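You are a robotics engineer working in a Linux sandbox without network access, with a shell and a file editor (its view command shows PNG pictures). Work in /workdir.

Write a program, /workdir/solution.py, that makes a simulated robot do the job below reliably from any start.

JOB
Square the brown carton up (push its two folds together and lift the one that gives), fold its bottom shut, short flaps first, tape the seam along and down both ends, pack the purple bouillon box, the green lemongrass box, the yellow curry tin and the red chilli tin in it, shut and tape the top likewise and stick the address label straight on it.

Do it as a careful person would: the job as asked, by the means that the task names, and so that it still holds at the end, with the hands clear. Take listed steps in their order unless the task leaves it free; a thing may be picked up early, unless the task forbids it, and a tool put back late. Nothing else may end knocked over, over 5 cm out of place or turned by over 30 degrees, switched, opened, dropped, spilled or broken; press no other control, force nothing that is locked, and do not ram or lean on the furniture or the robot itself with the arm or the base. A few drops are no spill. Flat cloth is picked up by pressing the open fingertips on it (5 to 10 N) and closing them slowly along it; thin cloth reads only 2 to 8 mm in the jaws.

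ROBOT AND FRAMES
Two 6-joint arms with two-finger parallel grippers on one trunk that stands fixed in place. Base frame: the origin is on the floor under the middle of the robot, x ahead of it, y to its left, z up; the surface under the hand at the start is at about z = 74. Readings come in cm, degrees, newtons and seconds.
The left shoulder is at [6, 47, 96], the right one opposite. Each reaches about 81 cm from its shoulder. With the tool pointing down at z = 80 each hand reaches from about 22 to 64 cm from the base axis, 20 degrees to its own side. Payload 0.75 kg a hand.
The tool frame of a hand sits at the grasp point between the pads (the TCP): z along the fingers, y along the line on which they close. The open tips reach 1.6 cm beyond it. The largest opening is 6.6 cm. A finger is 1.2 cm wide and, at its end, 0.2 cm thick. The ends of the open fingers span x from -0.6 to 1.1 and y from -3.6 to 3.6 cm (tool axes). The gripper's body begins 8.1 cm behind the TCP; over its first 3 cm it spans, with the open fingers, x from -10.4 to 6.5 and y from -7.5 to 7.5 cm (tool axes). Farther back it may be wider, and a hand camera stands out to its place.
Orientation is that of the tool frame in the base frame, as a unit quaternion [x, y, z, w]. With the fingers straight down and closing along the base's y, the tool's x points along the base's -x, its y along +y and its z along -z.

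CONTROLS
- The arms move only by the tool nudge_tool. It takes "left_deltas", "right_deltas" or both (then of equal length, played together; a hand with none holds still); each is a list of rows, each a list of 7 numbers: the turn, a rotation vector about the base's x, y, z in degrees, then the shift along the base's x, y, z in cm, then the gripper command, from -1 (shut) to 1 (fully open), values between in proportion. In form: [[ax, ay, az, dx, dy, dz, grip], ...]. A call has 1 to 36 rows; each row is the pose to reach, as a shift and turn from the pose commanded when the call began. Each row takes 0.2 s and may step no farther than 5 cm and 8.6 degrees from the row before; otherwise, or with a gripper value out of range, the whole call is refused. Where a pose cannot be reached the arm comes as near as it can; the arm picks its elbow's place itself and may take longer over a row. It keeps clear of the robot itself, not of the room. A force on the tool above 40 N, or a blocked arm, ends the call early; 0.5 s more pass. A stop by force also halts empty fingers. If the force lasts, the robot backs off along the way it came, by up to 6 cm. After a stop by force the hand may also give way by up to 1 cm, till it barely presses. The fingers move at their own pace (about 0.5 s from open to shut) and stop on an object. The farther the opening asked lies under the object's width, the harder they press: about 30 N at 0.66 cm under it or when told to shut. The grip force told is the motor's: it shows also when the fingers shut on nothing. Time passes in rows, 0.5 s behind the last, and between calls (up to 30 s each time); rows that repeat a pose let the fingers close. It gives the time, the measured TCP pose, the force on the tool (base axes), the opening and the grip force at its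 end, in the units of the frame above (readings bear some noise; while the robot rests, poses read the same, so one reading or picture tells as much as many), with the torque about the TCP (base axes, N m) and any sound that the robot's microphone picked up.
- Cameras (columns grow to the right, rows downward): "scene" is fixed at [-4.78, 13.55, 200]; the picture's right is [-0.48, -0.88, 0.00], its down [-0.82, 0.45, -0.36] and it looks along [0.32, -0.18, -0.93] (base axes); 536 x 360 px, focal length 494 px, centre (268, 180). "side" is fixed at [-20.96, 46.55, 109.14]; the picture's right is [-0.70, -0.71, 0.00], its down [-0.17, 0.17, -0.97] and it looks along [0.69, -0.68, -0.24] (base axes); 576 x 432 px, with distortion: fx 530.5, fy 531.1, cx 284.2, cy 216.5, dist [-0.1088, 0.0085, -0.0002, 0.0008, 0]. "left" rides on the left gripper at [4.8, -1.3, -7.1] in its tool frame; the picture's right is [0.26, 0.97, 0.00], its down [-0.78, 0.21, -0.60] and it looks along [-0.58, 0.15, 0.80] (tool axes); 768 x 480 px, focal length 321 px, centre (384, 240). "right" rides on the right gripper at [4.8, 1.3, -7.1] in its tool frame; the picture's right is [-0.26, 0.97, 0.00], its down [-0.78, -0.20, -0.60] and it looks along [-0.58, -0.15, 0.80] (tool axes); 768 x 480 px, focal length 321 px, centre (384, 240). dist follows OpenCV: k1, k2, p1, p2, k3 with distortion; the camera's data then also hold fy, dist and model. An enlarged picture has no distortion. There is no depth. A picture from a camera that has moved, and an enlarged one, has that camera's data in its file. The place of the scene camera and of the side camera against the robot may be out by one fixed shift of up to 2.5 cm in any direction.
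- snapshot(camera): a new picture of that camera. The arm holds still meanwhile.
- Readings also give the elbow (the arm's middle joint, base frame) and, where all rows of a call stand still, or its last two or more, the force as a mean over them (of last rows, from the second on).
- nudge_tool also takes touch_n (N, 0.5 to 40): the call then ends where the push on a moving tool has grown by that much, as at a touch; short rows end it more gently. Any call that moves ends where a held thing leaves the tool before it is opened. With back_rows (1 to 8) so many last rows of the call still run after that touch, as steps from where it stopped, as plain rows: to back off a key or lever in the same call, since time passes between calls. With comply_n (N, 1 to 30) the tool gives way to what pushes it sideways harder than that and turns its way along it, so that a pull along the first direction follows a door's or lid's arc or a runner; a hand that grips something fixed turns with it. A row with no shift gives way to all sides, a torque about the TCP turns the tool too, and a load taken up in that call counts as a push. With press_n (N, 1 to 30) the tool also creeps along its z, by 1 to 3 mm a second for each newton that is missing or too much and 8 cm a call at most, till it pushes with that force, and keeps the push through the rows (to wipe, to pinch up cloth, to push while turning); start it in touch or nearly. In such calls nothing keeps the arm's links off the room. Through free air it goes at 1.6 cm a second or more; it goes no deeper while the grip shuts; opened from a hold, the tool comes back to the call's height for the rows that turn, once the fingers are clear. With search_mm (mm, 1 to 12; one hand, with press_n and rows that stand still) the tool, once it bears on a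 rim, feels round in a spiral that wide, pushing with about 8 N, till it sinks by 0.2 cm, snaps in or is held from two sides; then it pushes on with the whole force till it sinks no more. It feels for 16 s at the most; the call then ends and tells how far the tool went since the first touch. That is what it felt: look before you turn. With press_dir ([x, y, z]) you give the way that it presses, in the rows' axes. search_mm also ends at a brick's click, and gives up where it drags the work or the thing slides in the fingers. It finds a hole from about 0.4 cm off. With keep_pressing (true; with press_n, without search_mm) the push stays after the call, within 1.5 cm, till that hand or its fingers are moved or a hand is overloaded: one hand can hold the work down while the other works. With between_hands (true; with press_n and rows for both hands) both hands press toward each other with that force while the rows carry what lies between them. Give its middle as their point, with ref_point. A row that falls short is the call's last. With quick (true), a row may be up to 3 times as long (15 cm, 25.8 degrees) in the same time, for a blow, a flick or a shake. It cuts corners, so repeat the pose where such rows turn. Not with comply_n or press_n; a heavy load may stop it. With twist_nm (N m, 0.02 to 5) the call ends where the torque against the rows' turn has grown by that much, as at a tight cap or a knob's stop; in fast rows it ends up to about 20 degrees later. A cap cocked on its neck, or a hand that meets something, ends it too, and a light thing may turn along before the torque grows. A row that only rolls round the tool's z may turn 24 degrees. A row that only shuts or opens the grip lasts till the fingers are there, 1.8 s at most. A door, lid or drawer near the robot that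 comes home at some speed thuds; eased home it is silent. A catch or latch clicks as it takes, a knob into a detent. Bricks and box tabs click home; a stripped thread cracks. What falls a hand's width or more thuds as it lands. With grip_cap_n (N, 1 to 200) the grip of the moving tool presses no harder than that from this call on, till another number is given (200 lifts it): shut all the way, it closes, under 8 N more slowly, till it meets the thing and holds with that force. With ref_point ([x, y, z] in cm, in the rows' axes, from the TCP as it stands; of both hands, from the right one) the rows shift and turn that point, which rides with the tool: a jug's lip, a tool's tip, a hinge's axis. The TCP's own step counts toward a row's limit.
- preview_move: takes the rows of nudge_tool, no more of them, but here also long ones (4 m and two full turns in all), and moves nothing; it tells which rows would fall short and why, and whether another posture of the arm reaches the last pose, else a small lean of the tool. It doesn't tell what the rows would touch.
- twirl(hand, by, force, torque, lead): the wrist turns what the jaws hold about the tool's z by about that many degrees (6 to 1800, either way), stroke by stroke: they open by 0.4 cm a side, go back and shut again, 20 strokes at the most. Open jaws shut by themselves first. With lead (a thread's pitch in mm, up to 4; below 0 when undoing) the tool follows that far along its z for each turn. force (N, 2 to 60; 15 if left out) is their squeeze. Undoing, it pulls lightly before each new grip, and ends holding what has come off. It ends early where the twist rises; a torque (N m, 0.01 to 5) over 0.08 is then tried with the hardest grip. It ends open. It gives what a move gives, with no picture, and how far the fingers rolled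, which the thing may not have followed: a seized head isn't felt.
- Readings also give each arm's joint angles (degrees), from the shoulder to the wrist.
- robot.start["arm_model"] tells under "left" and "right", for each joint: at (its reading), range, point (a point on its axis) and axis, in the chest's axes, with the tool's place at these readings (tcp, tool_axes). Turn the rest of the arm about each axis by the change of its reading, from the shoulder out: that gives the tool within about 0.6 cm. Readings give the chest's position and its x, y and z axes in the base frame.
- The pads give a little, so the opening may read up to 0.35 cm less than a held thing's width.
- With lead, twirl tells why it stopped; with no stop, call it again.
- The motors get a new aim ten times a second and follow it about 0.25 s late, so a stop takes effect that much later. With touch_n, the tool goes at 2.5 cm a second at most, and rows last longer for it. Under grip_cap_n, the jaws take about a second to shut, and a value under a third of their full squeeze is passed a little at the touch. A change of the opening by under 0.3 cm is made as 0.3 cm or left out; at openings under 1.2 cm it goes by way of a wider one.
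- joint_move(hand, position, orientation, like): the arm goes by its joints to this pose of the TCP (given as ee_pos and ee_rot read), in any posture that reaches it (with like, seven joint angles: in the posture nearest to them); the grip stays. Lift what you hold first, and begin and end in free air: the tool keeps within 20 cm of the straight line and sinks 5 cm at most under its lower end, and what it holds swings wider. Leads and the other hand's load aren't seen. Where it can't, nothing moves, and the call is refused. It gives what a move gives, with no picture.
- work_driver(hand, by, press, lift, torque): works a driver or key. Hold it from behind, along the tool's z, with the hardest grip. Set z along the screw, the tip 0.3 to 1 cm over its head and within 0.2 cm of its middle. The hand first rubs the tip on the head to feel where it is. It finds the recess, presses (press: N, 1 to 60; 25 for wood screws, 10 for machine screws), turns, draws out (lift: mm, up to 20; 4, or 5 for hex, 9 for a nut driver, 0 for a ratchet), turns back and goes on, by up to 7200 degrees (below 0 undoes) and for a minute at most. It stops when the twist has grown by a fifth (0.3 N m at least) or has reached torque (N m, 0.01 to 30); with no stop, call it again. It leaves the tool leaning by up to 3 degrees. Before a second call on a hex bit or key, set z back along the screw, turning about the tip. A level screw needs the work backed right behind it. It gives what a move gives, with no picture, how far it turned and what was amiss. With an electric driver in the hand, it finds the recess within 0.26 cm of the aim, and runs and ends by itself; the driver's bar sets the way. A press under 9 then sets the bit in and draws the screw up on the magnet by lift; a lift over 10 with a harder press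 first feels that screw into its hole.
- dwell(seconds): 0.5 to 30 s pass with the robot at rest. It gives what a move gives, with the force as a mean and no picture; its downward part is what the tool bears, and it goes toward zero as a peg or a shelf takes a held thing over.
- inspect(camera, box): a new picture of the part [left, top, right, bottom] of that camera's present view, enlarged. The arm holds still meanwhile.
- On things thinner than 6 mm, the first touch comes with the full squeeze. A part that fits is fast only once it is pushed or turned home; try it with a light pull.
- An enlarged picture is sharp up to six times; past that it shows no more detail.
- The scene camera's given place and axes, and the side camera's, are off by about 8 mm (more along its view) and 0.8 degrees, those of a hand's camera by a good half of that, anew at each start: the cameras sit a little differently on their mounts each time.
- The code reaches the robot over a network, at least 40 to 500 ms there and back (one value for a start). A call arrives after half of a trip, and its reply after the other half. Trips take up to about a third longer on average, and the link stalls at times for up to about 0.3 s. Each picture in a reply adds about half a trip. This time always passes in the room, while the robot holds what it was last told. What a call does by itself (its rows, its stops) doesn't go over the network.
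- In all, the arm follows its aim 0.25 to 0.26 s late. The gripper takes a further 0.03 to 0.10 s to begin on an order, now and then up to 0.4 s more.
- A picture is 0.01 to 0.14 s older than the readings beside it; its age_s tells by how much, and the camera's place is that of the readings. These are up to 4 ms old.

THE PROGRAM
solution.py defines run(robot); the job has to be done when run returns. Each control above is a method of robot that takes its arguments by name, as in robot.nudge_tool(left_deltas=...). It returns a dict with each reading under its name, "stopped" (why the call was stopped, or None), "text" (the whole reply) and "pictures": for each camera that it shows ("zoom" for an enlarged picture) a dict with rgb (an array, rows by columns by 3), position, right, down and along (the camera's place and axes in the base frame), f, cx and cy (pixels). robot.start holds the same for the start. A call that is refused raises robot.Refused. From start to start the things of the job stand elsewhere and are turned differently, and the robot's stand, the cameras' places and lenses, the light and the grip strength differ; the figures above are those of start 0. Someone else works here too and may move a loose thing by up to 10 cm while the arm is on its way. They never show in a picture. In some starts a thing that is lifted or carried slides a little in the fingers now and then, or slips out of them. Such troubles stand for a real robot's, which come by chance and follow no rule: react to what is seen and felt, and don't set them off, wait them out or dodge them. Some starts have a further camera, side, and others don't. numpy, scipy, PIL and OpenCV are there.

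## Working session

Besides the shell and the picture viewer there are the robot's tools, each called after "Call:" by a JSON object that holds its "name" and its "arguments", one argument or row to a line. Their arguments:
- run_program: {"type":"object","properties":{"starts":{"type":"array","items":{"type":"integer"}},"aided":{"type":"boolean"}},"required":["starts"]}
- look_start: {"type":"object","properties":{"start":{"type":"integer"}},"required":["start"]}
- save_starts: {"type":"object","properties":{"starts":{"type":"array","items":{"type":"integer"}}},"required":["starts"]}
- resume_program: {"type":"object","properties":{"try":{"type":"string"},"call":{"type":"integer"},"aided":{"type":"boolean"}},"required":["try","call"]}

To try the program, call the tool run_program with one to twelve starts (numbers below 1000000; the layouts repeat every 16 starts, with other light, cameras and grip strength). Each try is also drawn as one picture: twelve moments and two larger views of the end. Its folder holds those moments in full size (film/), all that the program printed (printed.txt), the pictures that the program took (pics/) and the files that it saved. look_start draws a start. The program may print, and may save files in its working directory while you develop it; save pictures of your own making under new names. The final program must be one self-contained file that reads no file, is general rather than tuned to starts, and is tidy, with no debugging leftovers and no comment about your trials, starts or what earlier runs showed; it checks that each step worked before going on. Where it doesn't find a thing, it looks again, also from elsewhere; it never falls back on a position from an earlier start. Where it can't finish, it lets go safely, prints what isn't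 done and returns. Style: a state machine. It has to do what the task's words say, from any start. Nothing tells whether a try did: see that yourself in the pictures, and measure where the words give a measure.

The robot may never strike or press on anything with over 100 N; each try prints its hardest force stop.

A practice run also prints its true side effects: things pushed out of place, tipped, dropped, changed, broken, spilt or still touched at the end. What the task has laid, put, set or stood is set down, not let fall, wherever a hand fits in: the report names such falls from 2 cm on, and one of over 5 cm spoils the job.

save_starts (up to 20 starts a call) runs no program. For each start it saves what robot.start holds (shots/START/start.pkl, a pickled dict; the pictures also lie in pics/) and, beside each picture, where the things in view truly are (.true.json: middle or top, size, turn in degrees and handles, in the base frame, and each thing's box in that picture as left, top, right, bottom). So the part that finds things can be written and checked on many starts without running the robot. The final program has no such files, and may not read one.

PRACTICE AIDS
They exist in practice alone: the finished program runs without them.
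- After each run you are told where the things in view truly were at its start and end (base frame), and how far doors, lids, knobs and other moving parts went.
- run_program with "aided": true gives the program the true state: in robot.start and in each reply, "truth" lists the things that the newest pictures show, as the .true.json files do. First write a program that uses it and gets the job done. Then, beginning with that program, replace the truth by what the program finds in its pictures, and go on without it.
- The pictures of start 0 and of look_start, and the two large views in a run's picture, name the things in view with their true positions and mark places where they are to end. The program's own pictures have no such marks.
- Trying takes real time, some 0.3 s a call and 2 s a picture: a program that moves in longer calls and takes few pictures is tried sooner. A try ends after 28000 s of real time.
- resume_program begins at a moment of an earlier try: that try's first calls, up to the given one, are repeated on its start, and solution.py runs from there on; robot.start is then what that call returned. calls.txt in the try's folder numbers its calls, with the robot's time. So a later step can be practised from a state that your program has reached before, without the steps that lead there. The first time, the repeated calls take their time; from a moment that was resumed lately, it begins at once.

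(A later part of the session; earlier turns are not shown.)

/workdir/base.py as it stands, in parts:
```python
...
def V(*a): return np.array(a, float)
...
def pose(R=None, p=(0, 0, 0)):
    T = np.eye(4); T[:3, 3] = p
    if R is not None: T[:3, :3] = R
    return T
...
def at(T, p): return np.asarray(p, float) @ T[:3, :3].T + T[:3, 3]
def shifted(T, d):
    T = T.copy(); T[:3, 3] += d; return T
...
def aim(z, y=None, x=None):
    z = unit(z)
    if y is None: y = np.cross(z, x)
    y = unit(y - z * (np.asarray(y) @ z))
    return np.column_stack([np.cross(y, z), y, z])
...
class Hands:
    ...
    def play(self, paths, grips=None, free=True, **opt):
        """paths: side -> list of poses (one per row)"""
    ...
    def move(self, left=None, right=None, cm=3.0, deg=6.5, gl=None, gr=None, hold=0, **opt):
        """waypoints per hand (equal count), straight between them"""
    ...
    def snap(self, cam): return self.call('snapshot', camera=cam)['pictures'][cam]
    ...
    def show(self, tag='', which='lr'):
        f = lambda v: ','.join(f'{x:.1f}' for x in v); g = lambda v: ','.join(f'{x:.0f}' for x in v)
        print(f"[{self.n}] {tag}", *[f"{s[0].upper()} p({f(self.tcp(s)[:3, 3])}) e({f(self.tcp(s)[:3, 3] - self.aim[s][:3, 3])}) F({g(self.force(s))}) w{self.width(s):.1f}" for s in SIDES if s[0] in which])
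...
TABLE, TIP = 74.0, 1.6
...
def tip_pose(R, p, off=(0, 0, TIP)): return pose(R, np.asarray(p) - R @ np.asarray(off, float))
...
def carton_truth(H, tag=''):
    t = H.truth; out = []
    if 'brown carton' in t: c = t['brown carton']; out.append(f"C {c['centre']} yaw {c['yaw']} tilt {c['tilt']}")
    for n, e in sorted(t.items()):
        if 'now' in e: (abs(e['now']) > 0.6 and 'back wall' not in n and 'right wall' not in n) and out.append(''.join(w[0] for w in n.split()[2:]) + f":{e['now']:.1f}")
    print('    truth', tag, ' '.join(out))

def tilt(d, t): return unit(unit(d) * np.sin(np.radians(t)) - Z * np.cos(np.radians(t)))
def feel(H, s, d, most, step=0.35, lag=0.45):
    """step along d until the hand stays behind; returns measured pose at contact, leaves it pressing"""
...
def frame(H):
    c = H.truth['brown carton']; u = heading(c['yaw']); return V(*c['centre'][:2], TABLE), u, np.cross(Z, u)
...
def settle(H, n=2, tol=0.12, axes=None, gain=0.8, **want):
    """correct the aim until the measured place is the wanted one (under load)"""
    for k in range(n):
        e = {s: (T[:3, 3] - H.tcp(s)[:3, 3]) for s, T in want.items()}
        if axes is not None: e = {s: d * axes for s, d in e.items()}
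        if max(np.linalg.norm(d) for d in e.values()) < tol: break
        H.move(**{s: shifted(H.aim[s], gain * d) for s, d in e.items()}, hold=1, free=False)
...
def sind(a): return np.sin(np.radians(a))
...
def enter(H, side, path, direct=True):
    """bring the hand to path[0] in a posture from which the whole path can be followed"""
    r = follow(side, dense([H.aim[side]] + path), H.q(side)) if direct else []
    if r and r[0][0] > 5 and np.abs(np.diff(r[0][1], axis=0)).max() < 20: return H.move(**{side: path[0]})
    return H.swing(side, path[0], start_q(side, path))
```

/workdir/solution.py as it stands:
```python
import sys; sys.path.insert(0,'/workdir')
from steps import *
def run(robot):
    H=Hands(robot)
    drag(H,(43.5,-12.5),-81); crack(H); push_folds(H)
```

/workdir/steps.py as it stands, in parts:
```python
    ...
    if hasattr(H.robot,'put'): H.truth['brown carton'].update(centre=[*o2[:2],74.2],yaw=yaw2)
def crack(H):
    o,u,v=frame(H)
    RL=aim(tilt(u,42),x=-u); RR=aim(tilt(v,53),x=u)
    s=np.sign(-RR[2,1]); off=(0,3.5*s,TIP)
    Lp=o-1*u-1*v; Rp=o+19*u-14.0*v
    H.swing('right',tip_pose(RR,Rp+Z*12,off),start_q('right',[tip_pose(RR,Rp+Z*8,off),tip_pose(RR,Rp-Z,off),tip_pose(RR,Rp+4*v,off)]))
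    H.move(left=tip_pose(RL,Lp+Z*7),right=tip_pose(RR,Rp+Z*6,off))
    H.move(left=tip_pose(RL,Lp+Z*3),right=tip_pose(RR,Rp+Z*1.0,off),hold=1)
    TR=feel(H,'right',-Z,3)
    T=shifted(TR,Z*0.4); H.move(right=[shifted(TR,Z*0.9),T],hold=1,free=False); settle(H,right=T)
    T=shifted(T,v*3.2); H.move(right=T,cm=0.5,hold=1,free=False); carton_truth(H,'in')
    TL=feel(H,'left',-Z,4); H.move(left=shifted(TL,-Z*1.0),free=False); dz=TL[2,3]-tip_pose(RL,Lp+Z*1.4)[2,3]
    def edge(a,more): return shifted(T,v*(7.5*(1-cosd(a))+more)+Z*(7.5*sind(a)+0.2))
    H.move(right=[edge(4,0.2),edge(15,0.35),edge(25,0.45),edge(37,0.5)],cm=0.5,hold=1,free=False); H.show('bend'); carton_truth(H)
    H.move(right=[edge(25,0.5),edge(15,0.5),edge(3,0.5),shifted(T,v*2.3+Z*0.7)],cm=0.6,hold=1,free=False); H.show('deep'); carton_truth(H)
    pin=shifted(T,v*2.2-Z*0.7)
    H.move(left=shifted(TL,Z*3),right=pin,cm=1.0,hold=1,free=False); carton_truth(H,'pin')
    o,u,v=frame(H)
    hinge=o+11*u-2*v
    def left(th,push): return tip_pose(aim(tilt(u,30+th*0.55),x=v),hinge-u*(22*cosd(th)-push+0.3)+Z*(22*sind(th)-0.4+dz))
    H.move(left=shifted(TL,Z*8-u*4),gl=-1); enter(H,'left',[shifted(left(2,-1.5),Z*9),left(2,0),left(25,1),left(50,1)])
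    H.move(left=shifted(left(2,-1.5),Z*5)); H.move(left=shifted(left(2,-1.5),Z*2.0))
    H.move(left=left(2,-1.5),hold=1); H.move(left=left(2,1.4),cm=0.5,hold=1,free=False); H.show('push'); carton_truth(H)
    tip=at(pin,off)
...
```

View /workdir/tmp/m.png

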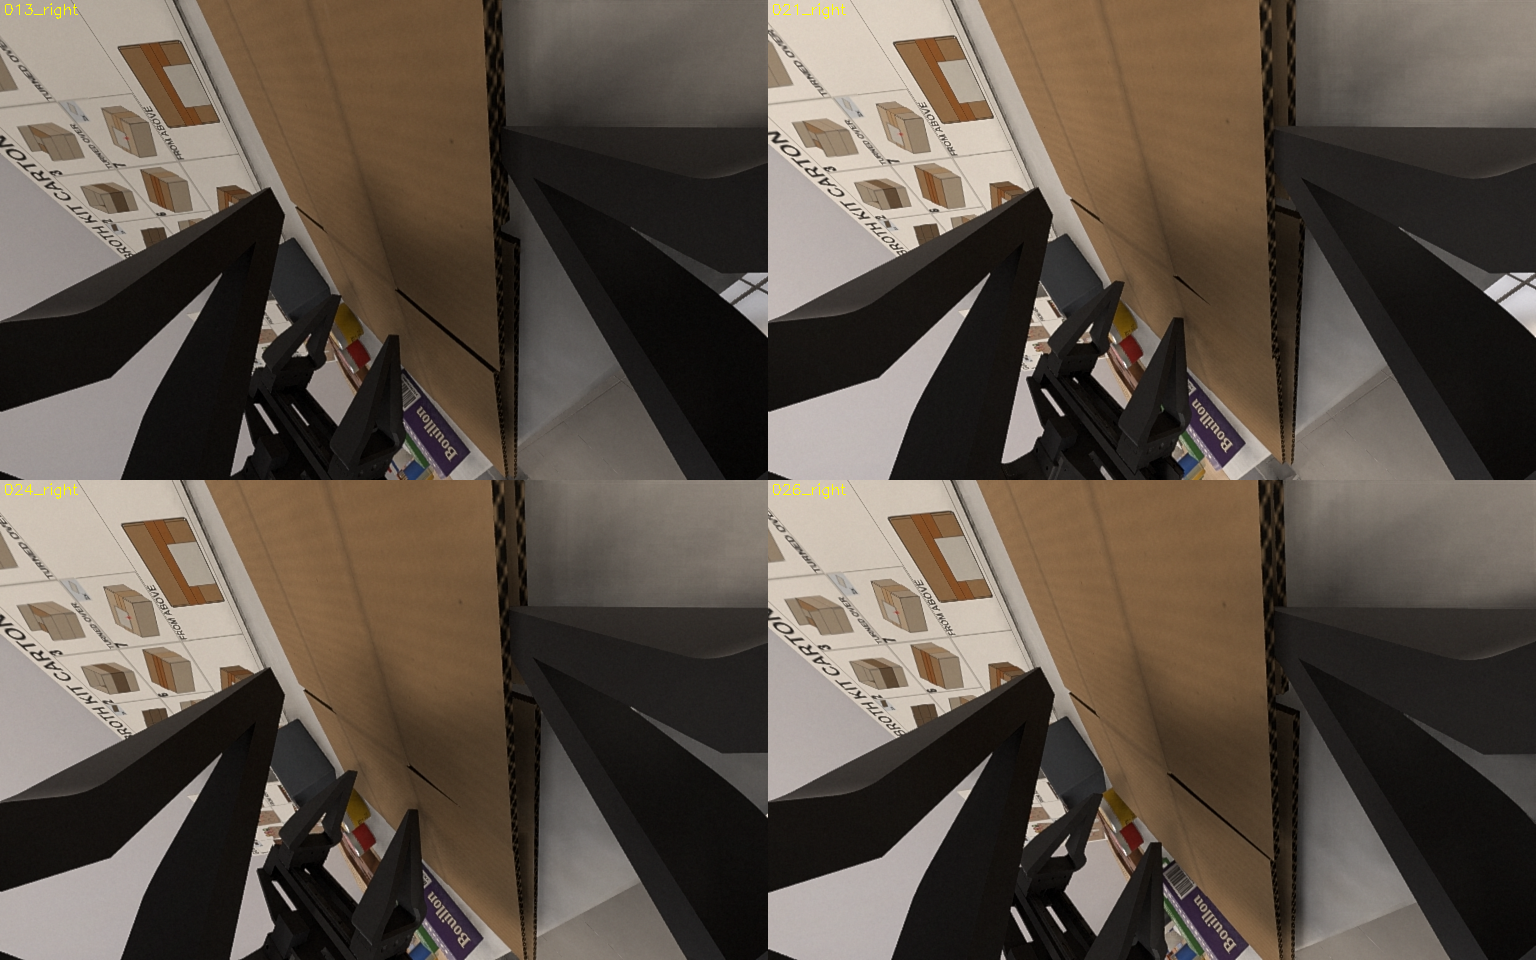

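```bash
cd /workdir && python3 - <<'EOF'
s=open('/workdir/steps.py').read()
old=s[s.index("    TR=feel(H,'right',-Z,3)\n    T=shifted(TR,Z*0.4)"):s.index("    def edge(a,more)")]
new='''    TL=feel(H,'left',-Z,4); H.move(left=shifted(TL,-Z*1.1),free=False); dz=TL[2,3]-tip_pose(RL,Lp+Z*1.4)[2,3]
    TR=feel(H,'right',-Z,3); H.show('touch'); carton_truth(H)
    T=shifted(TR,Z*0.4); H.move(right=[shifted(TR,Z*0.9),T],hold=1,free=False); settle(H,right=T); H.snap('right')
    o2,u2,v2=frame(H); more=(o2+14*u2-o-14*u)@v
    T=shifted(T,v*(3.0+more)); H.move(right=T,cm=0.5,hold=1,free=False); H.show('in'); carton_truth(H); H.snap('right')
'''
s=s.replace(old,new).replace("Rp=o+19*u-14.0*v","Rp=o+14*u-14.3*v")
s=s.replace("[edge(4,0.2),edge(15,0.35),edge(25,0.45),edge(37,0.5)],cm=0.5,hold=1,free=False); H.show('bend'); carton_truth(H)","[edge(4,0),edge(15,0.2),edge(25,0.35),edge(37,0.5)],cm=0.5,hold=1,free=False); H.show('bend'); carton_truth(H); H.snap('right')")
s=s.replace("""edge(3,0.5),shifted(T,v*2.3+Z*0.7)],cm=0.6,hold=1,free=False); H.show('deep'); carton_truth(H)
    pin=shifted(T,v*2.2-Z*0.7)""","""edge(7,0.5),shifted(T,v*0.8+u*5+Z*0.9),shifted(T,v*2.3+u*5+Z*0.7)],cm=0.6,hold=1,free=False); H.show('deep'); carton_truth(H); H.snap('right')
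    pin=shifted(T,v*2.2+u*5-Z*0.7)""")
open('/workdir/steps.py','w').write(s)
EOF
sed -i 's/(43.5,-12.5),-81/(44.5,-12.5),-79/' solution.py; python3 dry.py 2
```

```text
  DRY call 36 right margin -555 [  51.   26.  152. -139.   51.   88.] [ 33.98 -28.77  78.43]
  DRY call 37 right margin -555 [  51.   27.  152. -139.   52.   89.] [ 33.98 -28.77  78.08]
  DRY call 38 right margin -555 [  51.   28.  152. -140.   53.   90.] [ 33.98 -28.77  77.73]
  DRY call 39 right margin -555 [  51.   29.  152. -140.   53.   90.] [ 33.98 -28.77  77.37]
  DRY call 40 right margin -555 [  51.   30.  151. -141.   54.   91.] [ 33.98 -28.77  77.02]
  DRY call 41 right margin -555 [  51.   27.  152. -139.   52.   89.] [ 34.02 -28.72  78.18]
dry ok
```

Call:
{"name": "run_program", "arguments": {
  "starts": [2],
  "aided": true
}}

```text
start 2: the program ran to its end; ended at 113 s after 60 calls; force stops 2, the hardest at 53 N; side effects: none; picture: runs/040_start2/film.png
truly, at the start (base frame, cm): brown carton middle [41.9, -12.8, 74.2], turned -96.0 degrees; purple bouillon box middle [27.1, 11.5, 75.6], turned -2.0 degrees; brown carton inside top [37.4, -12.4, 81.8], turned -96.0 degrees; green lemongrass box middle [29.8, 23.0, 75.7], turned 155.0 degrees; yellow curry tin middle [44.5, 10.6, 75.9], turned -79.0 degrees; red chilli tin middle [46.4, 19.6, 75.8], turned -160.0 degrees; address label middle [55.1, 8.5, 81.5], turned -84.0 degrees; brown carton left bottom flap middle [33.8, -8.4, 74.8], turned to 0.0 degrees (shut 90.0, open 0.0); brown carton front bottom flap middle [33.1, -11.9, 74.2], turned to 0.0 degrees (shut 90.0, open 0.0); brown carton left wall middle [42.3, -9.4, 74.8], turned to 2.0 degrees (shut 90.0, open 0.0); brown carton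 back bottom flap middle [31.4, -26.8, 75.1], turned to 0.0 degrees (shut 90.0, open 0.0); brown carton back wall middle [40.2, -27.7, 75.1], turned to 178.0 degrees (shut 90.0, open 0.0); brown carton right bottom flap middle [31.4, -30.3, 74.4], turned to -0.0 degrees (shut 90.0, open 0.0); brown carton left top flap middle [50.7, -10.3, 74.8], turned to 0.0 degrees (shut 90.0, open 0.0); brown carton front top flap middle [50.7, -13.8, 74.2], turned to 0.0 degrees (shut 90.0, open 0.0); brown carton right wall middle [39.8, -31.3, 74.4], turned to 2.0 degrees (shut 90.0, open 0.0)
truly, at the end (base frame, cm): brown carton middle [48.8, -21.4, 75.3], turned -84.0 degrees; purple bouillon box middle [27.1, 11.5, 75.6], turned -2.0 degrees; brown carton inside top [44.3, -21.1, 82.9], turned -84.0 degrees; green lemongrass box middle [29.8, 23.0, 75.7], turned 155.0 degrees; yellow curry tin middle [44.5, 10.6, 75.9], turned -79.0 degrees; red chilli tin middle [46.4, 19.6, 75.8], turned -160.0 degrees; address label middle [55.1, 8.5, 81.5], turned -84.0 degrees; brown carton back wall middle [50.3, -35.6, 80.1], turned to 168.9 degrees (shut 90.0, open 0.0); brown carton back bottom flap middle [41.5, -36.5, 80.4], turned to -4.6 degrees (shut 90.0, open 0.0); brown carton right wall middle [50.7, -39.5, 78.6], turned to 11.1 degrees (shut 90.0, open 0.0); brown carton right bottom flap middle [42.2, -40.3, 78.7], turned to 0.8 degrees (shut 90.0, open 0.0); brown carton back top flap middle [59.1, -34.7, 80.1], turned to 0.0 degrees (shut 90.0, open 0.0); brown carton right top flap middle [59.1, -38.6, 78.6], turned to 0.1 degrees (shut 90.0, open 0.0); red tape gun middle [46.2, -48.7, 76.9], turned -6.0 degrees; brown carton front bottom flap middle [40.0, -22.3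, 75.4], turned to 1.3 degrees (shut 90.0, open 0.0); brown carton left bottom flap middle [40.0, -18.4, 76.8], turned to -1.3 degrees (shut 90.0, open 0.0)
truly, parts that move: brown carton left bottom flap turns from 90 (shut) to 0 (open) degrees: 0 at the start, -2.3 to 0 on the way, -1.3 at the end; brown carton front bottom flap turns from 90 (shut) to 0 (open) degrees: 0 at the start, 0 to 2.9 on the way, 1.3 at the end; brown carton left wall turns from 90 (shut) to 0 (open) degrees: 2 at the start, 2 to 49.3 on the way, 11.1 at the end; brown carton back bottom flap turns from 90 (shut) to 0 (open) degrees: 0 at the start, -24.1 to 0.4 on the way, -4.6 at the end; brown carton back wall turns from 90 (shut) to 0 (open) degrees: 178 at the start, 130.7 to 178 on the way, 168.9 at the end; brown carton right bottom flap turns from 90 (shut) to 0 (open) degrees: -0 at the start, -0.3 to 1.6 on the way, 0.8 at the end; brown carton left top flap turns from 90 (shut) to 0 (open) degrees: 0 at the start, 0 to 0 on the way, -0 at the end; brown carton front top flap turns from 90 (shut) to 0 (open) degrees: 0 at the start, 0 to 1.1 on the way, 1.1 at the end
-0,-5) w0.0 R p(40.9,-34.0,77.9) e(0.9,-0.3,0.6) F(3,-3,18) w6.3
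    truth  C [46.8, -14.0, 79.8] yaw -74.0 tilt 30 bbf:-9.0 fbf:1.2 lw:30.3 rbf:0.9
[45] 40 L p(41.2,-6.6,89.0) e(0.5,0.3,-0.1) F(-2,5,0) w0.0 R p(41.0,-34.8,77.8) e(1.1,-0.4,0.8) F(4,-2,19) w6.3
    truth  C [47.1, -15.0, 81.4] yaw -74.0 tilt 40 bbf:-9.0 fbf:1.2 lw:40.2
[46] 50 L p(42.0,-9.0,91.2) e(0.4,0.3,-0.4) F(-6,9,2) w0.0 R p(41.1,-35.1,77.8) e(1.2,-0.4,1.0) F(4,-3,19) w6.5
    truth  C [47.5, -16.2, 82.6] yaw -74.0 tilt 49 fbf:1.2 lw:49.3
    truth back C [45.6, -12.5, 75.6] yaw -73.0 tilt 7 bbf:-5.3 lw:7.4
    truth  C [37.5, -12.6, 74.2] yaw -63.0 tilt 0 bbf:-5.3 lw:7.5
    truth rest C [37.5, -12.6, 74.2] yaw -63.0 tilt 0 bbf:-5.3 lw:7.6
  ! 52 stopped in row 11 (right hand): the force on the tool passed its limit at 49 N (the readings are from after the stop); the commanded pose is now the measured one []
  ! 53 stopped in row 7 (right hand): the force on the tool passed its limit at 53 N (the readings are from after the stop); the commanded pose is now the measured one []
[53] folds L p(30.9,-5.1,77.5) e(0.0,0.0,0.0) F(3,-5,-1) w0.0 R p(48.4,-40.2,81.5) e(0.0,0.0,0.0) F(-4,0,4) w6.6
    truth  C [49.9, -23.7, 76.2] yaw -83.0 tilt 10 fbf:2.9 lbf:-2.3
[54] 45 L p(31.5,-6.6,79.1) e(0.3,-0.6,1.3) F(5,-8,-5) w0.0 R p(46.7,-37.1,82.3) e(0.4,-0.2,0.3) F(7,-0,-3) w6.6
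    truth  C [48.8, -21.4, 75.5] yaw -84.0 tilt 7 bbf:-4.3 fbf:1.3 lbf:-1.3 rbf:0.8
[55] 70 L p(32.5,-8.7,85.3) e(0.3,-0.7,1.4) F(2,-4,-5) w0.0 R p(46.2,-35.9,83.9) e(0.5,-0.2,0.2) F(8,0,-4) w6.6
    truth  C [48.8, -21.4, 75.3] yaw -84.0 tilt 6 bbf:-4.6 fbf:1.3 lbf:-1.3 rbf:0.8
[56] 95 L p(33.4,-10.2,88.2) e(0.4,-0.7,1.7) F(2,-4,-4) w0.0 R p(44.7,-32.8,86.7) e(0.5,-0.1,0.2) F(9,1,-4) w6.6
    truth  C [48.8, -21.4, 75.3] yaw -84.0 tilt 6 bbf:-4.6 fbf:1.3 lbf:-1.3 lw:11.1 rbf:0.8
[57] 112 L p(33.7,-11.2,89.6) e(0.3,-0.7,1.7) F(-1,1,-3) w0.0 R p(43.2,-30.2,88.0) e(0.3,-0.2,0.2) F(8,1,-3) w6.6
    truth  C [48.8, -21.4, 75.3] yaw -84.0 tilt 6 bbf:-4.6 fbf:1.3 lbf:-1.3 lw:11.1 rbf:0.8
[59] eased L p(32.4,-8.3,86.0) e(0.3,-0.4,1.0) F(-2,4,2) w0.0 R p(45.7,-35.5,85.0) e(0.2,-0.2,0.1) F(-7,-2,1) w6.6
    truth  C [48.8, -21.4, 75.3] yaw -84.0 tilt 6 bbf:-4.6 fbf:1.3 lbf:-1.3 rbf:0.8
  ! 60 None ["left hand out of reach, approached as far as the arm can: row 10 (row 10: the arm can't take that pose from this posture; short by 1.1 cm and 0.0 degr"]
    truth  C [48.8, -21.4, 75.3] yaw -84.0 tilt 6 bbf:-4.6 fbf:1.3 lbf:-1.3 rbf:0.8
```

```bash
cd /workdir
cp steps.py tmp/steps_pin.py
python3 - <<'EOF'
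s=open('/workdir/steps.py').read()
s=s[:s.index("def crack(H):")]+'''def pinch_up(H):
    o,u,v=frame(H); t0=50
    RR=aim(tilt(v,t0),x=u); s=np.sign(-RR[2,1]); off=(0,3.5*s,TIP)
    Rp=o+13*u-14.3*v
    enter(H,'right',[tip_pose(RR,Rp+Z*12,off),tip_pose(RR,Rp-Z,off),tip_pose(RR,Rp+4*v,off),pose(aim(-Z,x=u),Rp+4*v+Z*26)],direct=False)
    H.move(right=tip_pose(RR,Rp+Z*6,off)); H.move(right=tip_pose(RR,Rp+Z*1.0,off),hold=1)
    TR=feel(H,'right',-Z,3); H.show('touch','r')
    T=shifted(TR,Z*0.35); H.move(right=[shifted(TR,Z*0.9),T],hold=1,free=False); settle(H,right=T)
    T=shifted(T,v*3.2); H.move(right=T,cm=0.5,hold=1,free=False); carton_truth(H,'in'); H.snap('right')
    T=shifted(T,v*0.5+Z*1.5); H.move(right=T,cm=0.5,free=False); carton_truth(H,'hook')
    H.play({'right':[T]*6},{'right':[0.6,0.2,-0.2,-0.6,-1,-1]},free=False); H.show('pinch','r'); carton_truth(H); H.snap('right')
    tip=at(T,(0,0,TIP)); z0=tip[2]-TABLE
    def up(phi,fwd): return tip_pose(aim(tilt(v,min(t0,90-phi)),x=u),V(tip[0],tip[1],TABLE+24.7*sind(phi))+v*fwd)
    H.move(right=[up(25,1),up(40,3)],cm=2,hold=1,free=False); H.show('40','r'); carton_truth(H)
    H.move(right=[up(55,5),up(70,6),shifted(up(90,6),Z*1.5)],cm=2,hold=1,free=False); H.show('90','r'); carton_truth(H); H.snap('right'); H.snap('side')
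    print(H.truth.get('brown carton'))
'''
open('/workdir/steps.py','w').write(s)
EOF
cat > solution.py <<'EOF'
import sys; sys.path.insert(0,'/workdir')
from steps import *
def run(robot):
    H=Hands(robot)
    pinch_up(H)
EOF
python3 dry.py 8
```

```text
  DRY call 5 right margin -555 [  64.   28.  135. -117.   41.   71.] [ 33.41 -18.13  78.05]
  DRY call 6 right margin -555 [  64.   29.  135. -117.   41.   71.] [ 33.41 -18.13  77.7 ]
  DRY call 7 right margin -555 [  64.   30.  135. -118.   41.   72.] [ 33.41 -18.13  77.35]
  DRY call 8 right margin -555 [  64.   30.  135. -119.   42.   73.] [ 33.41 -18.13  77.  ]
  DRY call 9 right margin -555 [  64.   28.  135. -117.   41.   71.] [ 33.46 -18.04  78.11]
  DRY call 10 right margin -555 [  59.   30.  130. -119.   38.   67.] [ 36.63 -17.34  78.11]
dry ok
```

Call:
{"name": "run_program", "arguments": {
  "starts": [8],
  "aided": true
}}

```text
start 8: the program ran to its end; ended at 21 s after 16 calls; force stops 0; side effects: none; picture: runs/041_start8/film.png
truly, at the start (base frame, cm): brown carton middle [43.1, -2.4, 74.2], turned -76.0 degrees; purple bouillon box middle [36.5, 14.4, 75.6], turned 177.0 degrees; brown carton inside top [38.8, -3.4, 81.8], turned -76.0 degrees; green lemongrass box middle [39.8, 23.9, 75.7], turned 159.0 degrees; yellow curry tin middle [52.4, 16.5, 75.9], turned -108.0 degrees; red chilli tin middle [52.5, 27.1, 75.8], turned 156.0 degrees; address label middle [62.8, 21.5, 81.5], turned -105.0 degrees; brown carton left bottom flap middle [34.1, -1.0, 74.8], turned to 0.0 degrees (shut 90.0, open 0.0); brown carton front bottom flap middle [34.5, -4.5, 74.2], turned to 0.0 degrees (shut 90.0, open 0.0); brown carton left wall middle [42.3, 1.0, 74.8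], turned to 2.0 degrees (shut 90.0, open 0.0); brown carton back bottom flap middle [38.0, -19.0, 75.1], turned to 0.0 degrees (shut 90.0, open 0.0); brown carton back wall middle [46.6, -17.0, 75.1], turned to 178.0 degrees (shut 90.0, open 0.0); brown carton right bottom flap middle [39.2, -22.4, 74.4], turned to -0.0 degrees (shut 90.0, open 0.0); brown carton left top flap middle [50.6, 3.0, 74.8], turned to 0.0 degrees (shut 90.0, open 0.0); brown carton front top flap middle [51.8, -0.3, 74.2], turned to 0.0 degrees (shut 90.0, open 0.0); brown carton right wall middle [47.5, -20.4, 74.4], turned to 2.0 degrees (shut 90.0, open 0.0)
truly, at the end (base frame, cm): brown carton middle [44.8, -1.5, 74.2], turned -74.0 degrees; purple bouillon box middle [36.5, 14.4, 75.6], turned 177.0 degrees; brown carton inside top [40.5, -2.7, 81.8], turned -74.0 degrees; green lemongrass box middle [39.8, 23.9, 75.7], turned 159.0 degrees; yellow curry tin middle [52.4, 16.5, 75.9], turned -108.0 degrees; red chilli tin middle [52.5, 27.1, 75.8], turned 156.0 degrees; address label middle [62.8, 21.5, 81.5], turned -105.0 degrees; brown carton back bottom flap middle [40.3, -18.3, 75.1], turned to -0.4 degrees (shut 90.0, open 0.0); brown carton back wall middle [48.9, -15.9, 75.1], turned to 178.0 degrees (shut 90.0, open 0.0); brown carton right bottom flap middle [41.6, -21.6, 74.4], turned to 0.2 degrees (shut 90.0, open 0.0); brown carton back top flap middle [57.4, -13.5, 75.1], turned to 0.0 degrees (shut 90.0, open 0.0); brown carton front bottom flap middle [36.3, -3.9, 74.2], turned to 0.0 degrees (shut 90.0, open 0.0); red tape gun middle [49.3, -33.8, 76.9], turned 7.0 degrees; brown carton left bottom flap middle [35.7, -0.4, 74.8], turned to 0.1 degrees (shut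 90.0, open 0.0); brown carton left wall middle [43.9, 1.9, 74.8], turned to 2.0 degrees (shut 90.0, open 0.0); blue toothpick holder middle [36.2, 43.5, 76.9], turned -90.0 degrees
truly, parts that move: brown carton left bottom flap turns from 90 (shut) to 0 (open) degrees: 0 at the start, 0 to 0.1 on the way, 0.1 at the end; brown carton front bottom flap turns from 90 (shut) to 0 (open) degrees: 0 at the start, 0 to 0 on the way, 0 at the end; brown carton left wall turns from 90 (shut) to 0 (open) degrees: 2 at the start, 2 to 2 on the way, 2 at the end; brown carton back bottom flap turns from 90 (shut) to 0 (open) degrees: 0 at the start, -0.4 to 0 on the way, -0.4 at the end; brown carton back wall turns from 90 (shut) to 0 (open) degrees: 178 at the start, 178 to 178 on the way, 178 at the end; brown carton right bottom flap turns from 90 (shut) to 0 (open) degrees: -0 at the start, -0.1 to 0.2 on the way, 0.2 at the end; brown carton left top flap turns from 90 (shut) to 0 (open) degrees: 0 at the start, 0 to 0 on the way, 0 at the end; brown carton front top flap turns from 90 (shut) to 0 (open) degrees: 0 at the start, 0 to 0 on the way, 0 at the end
[5] touch R p(33.3,-18.2,78.0) e(-0.1,0.0,0.0) F(-7,-7,14) w6.5
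    truth in C [43.3, -2.2, 74.3] yaw -76.0 tilt 0 lw:2.0
    truth hook C [43.6, -2.1, 74.8] yaw -76.0 tilt 3 lw:2.0
[11] pinch R p(36.9,-17.5,79.8) e(-0.0,-0.2,-0.1) F(-1,-0,-5) w0.0
    truth  C [44.8, -1.5, 74.2] yaw -74.0 tilt 0 lw:2.0
[13] 40 R p(39.7,-16.7,90.8) e(-0.1,-0.2,-0.1) F(-0,2,-3) w0.0
    truth  C [44.8, -1.5, 74.2] yaw -74.0 tilt 0 lw:2.0
[14] 90 R p(43.9,-15.6,101.4) e(-0.1,-0.1,-0.4) F(-8,-6,-4) w0.0
    truth  C [44.8, -1.5, 74.2] yaw -74.0 tilt 0 lw:2.0
{'name': 'brown carton', 'centre': [44.8, -1.5, 74.2], 'size': [22.0, 10.1, 0.4], 'yaw': -74.0, 'tilt': 0, 'foot_top_z': [74.0, 74.3]}
```

```bash
cd /workdir; ls; wc -l base.py steps.py dry.py; ls runs | tail -5; ls runs/041_start8/pics
```

```text
__pycache__
base.py
dry.py
layout.py
mont.py
pics
runs
shots
solution.py
start0
steps.py
tmp
  300 base.py
   30 steps.py
   47 dry.py
  377 total
037_start10
038_start2
039_start2
040_start2
041_start8
000_left.json
000_left.png
000_right.json
000_right.png
000_scene.json
000_scene.png
000_side.json
000_side.png
011_right.json
011_right.png
014_right.json
014_right.png
018_right.json
018_right.png
019_side.json
019_side.png
```

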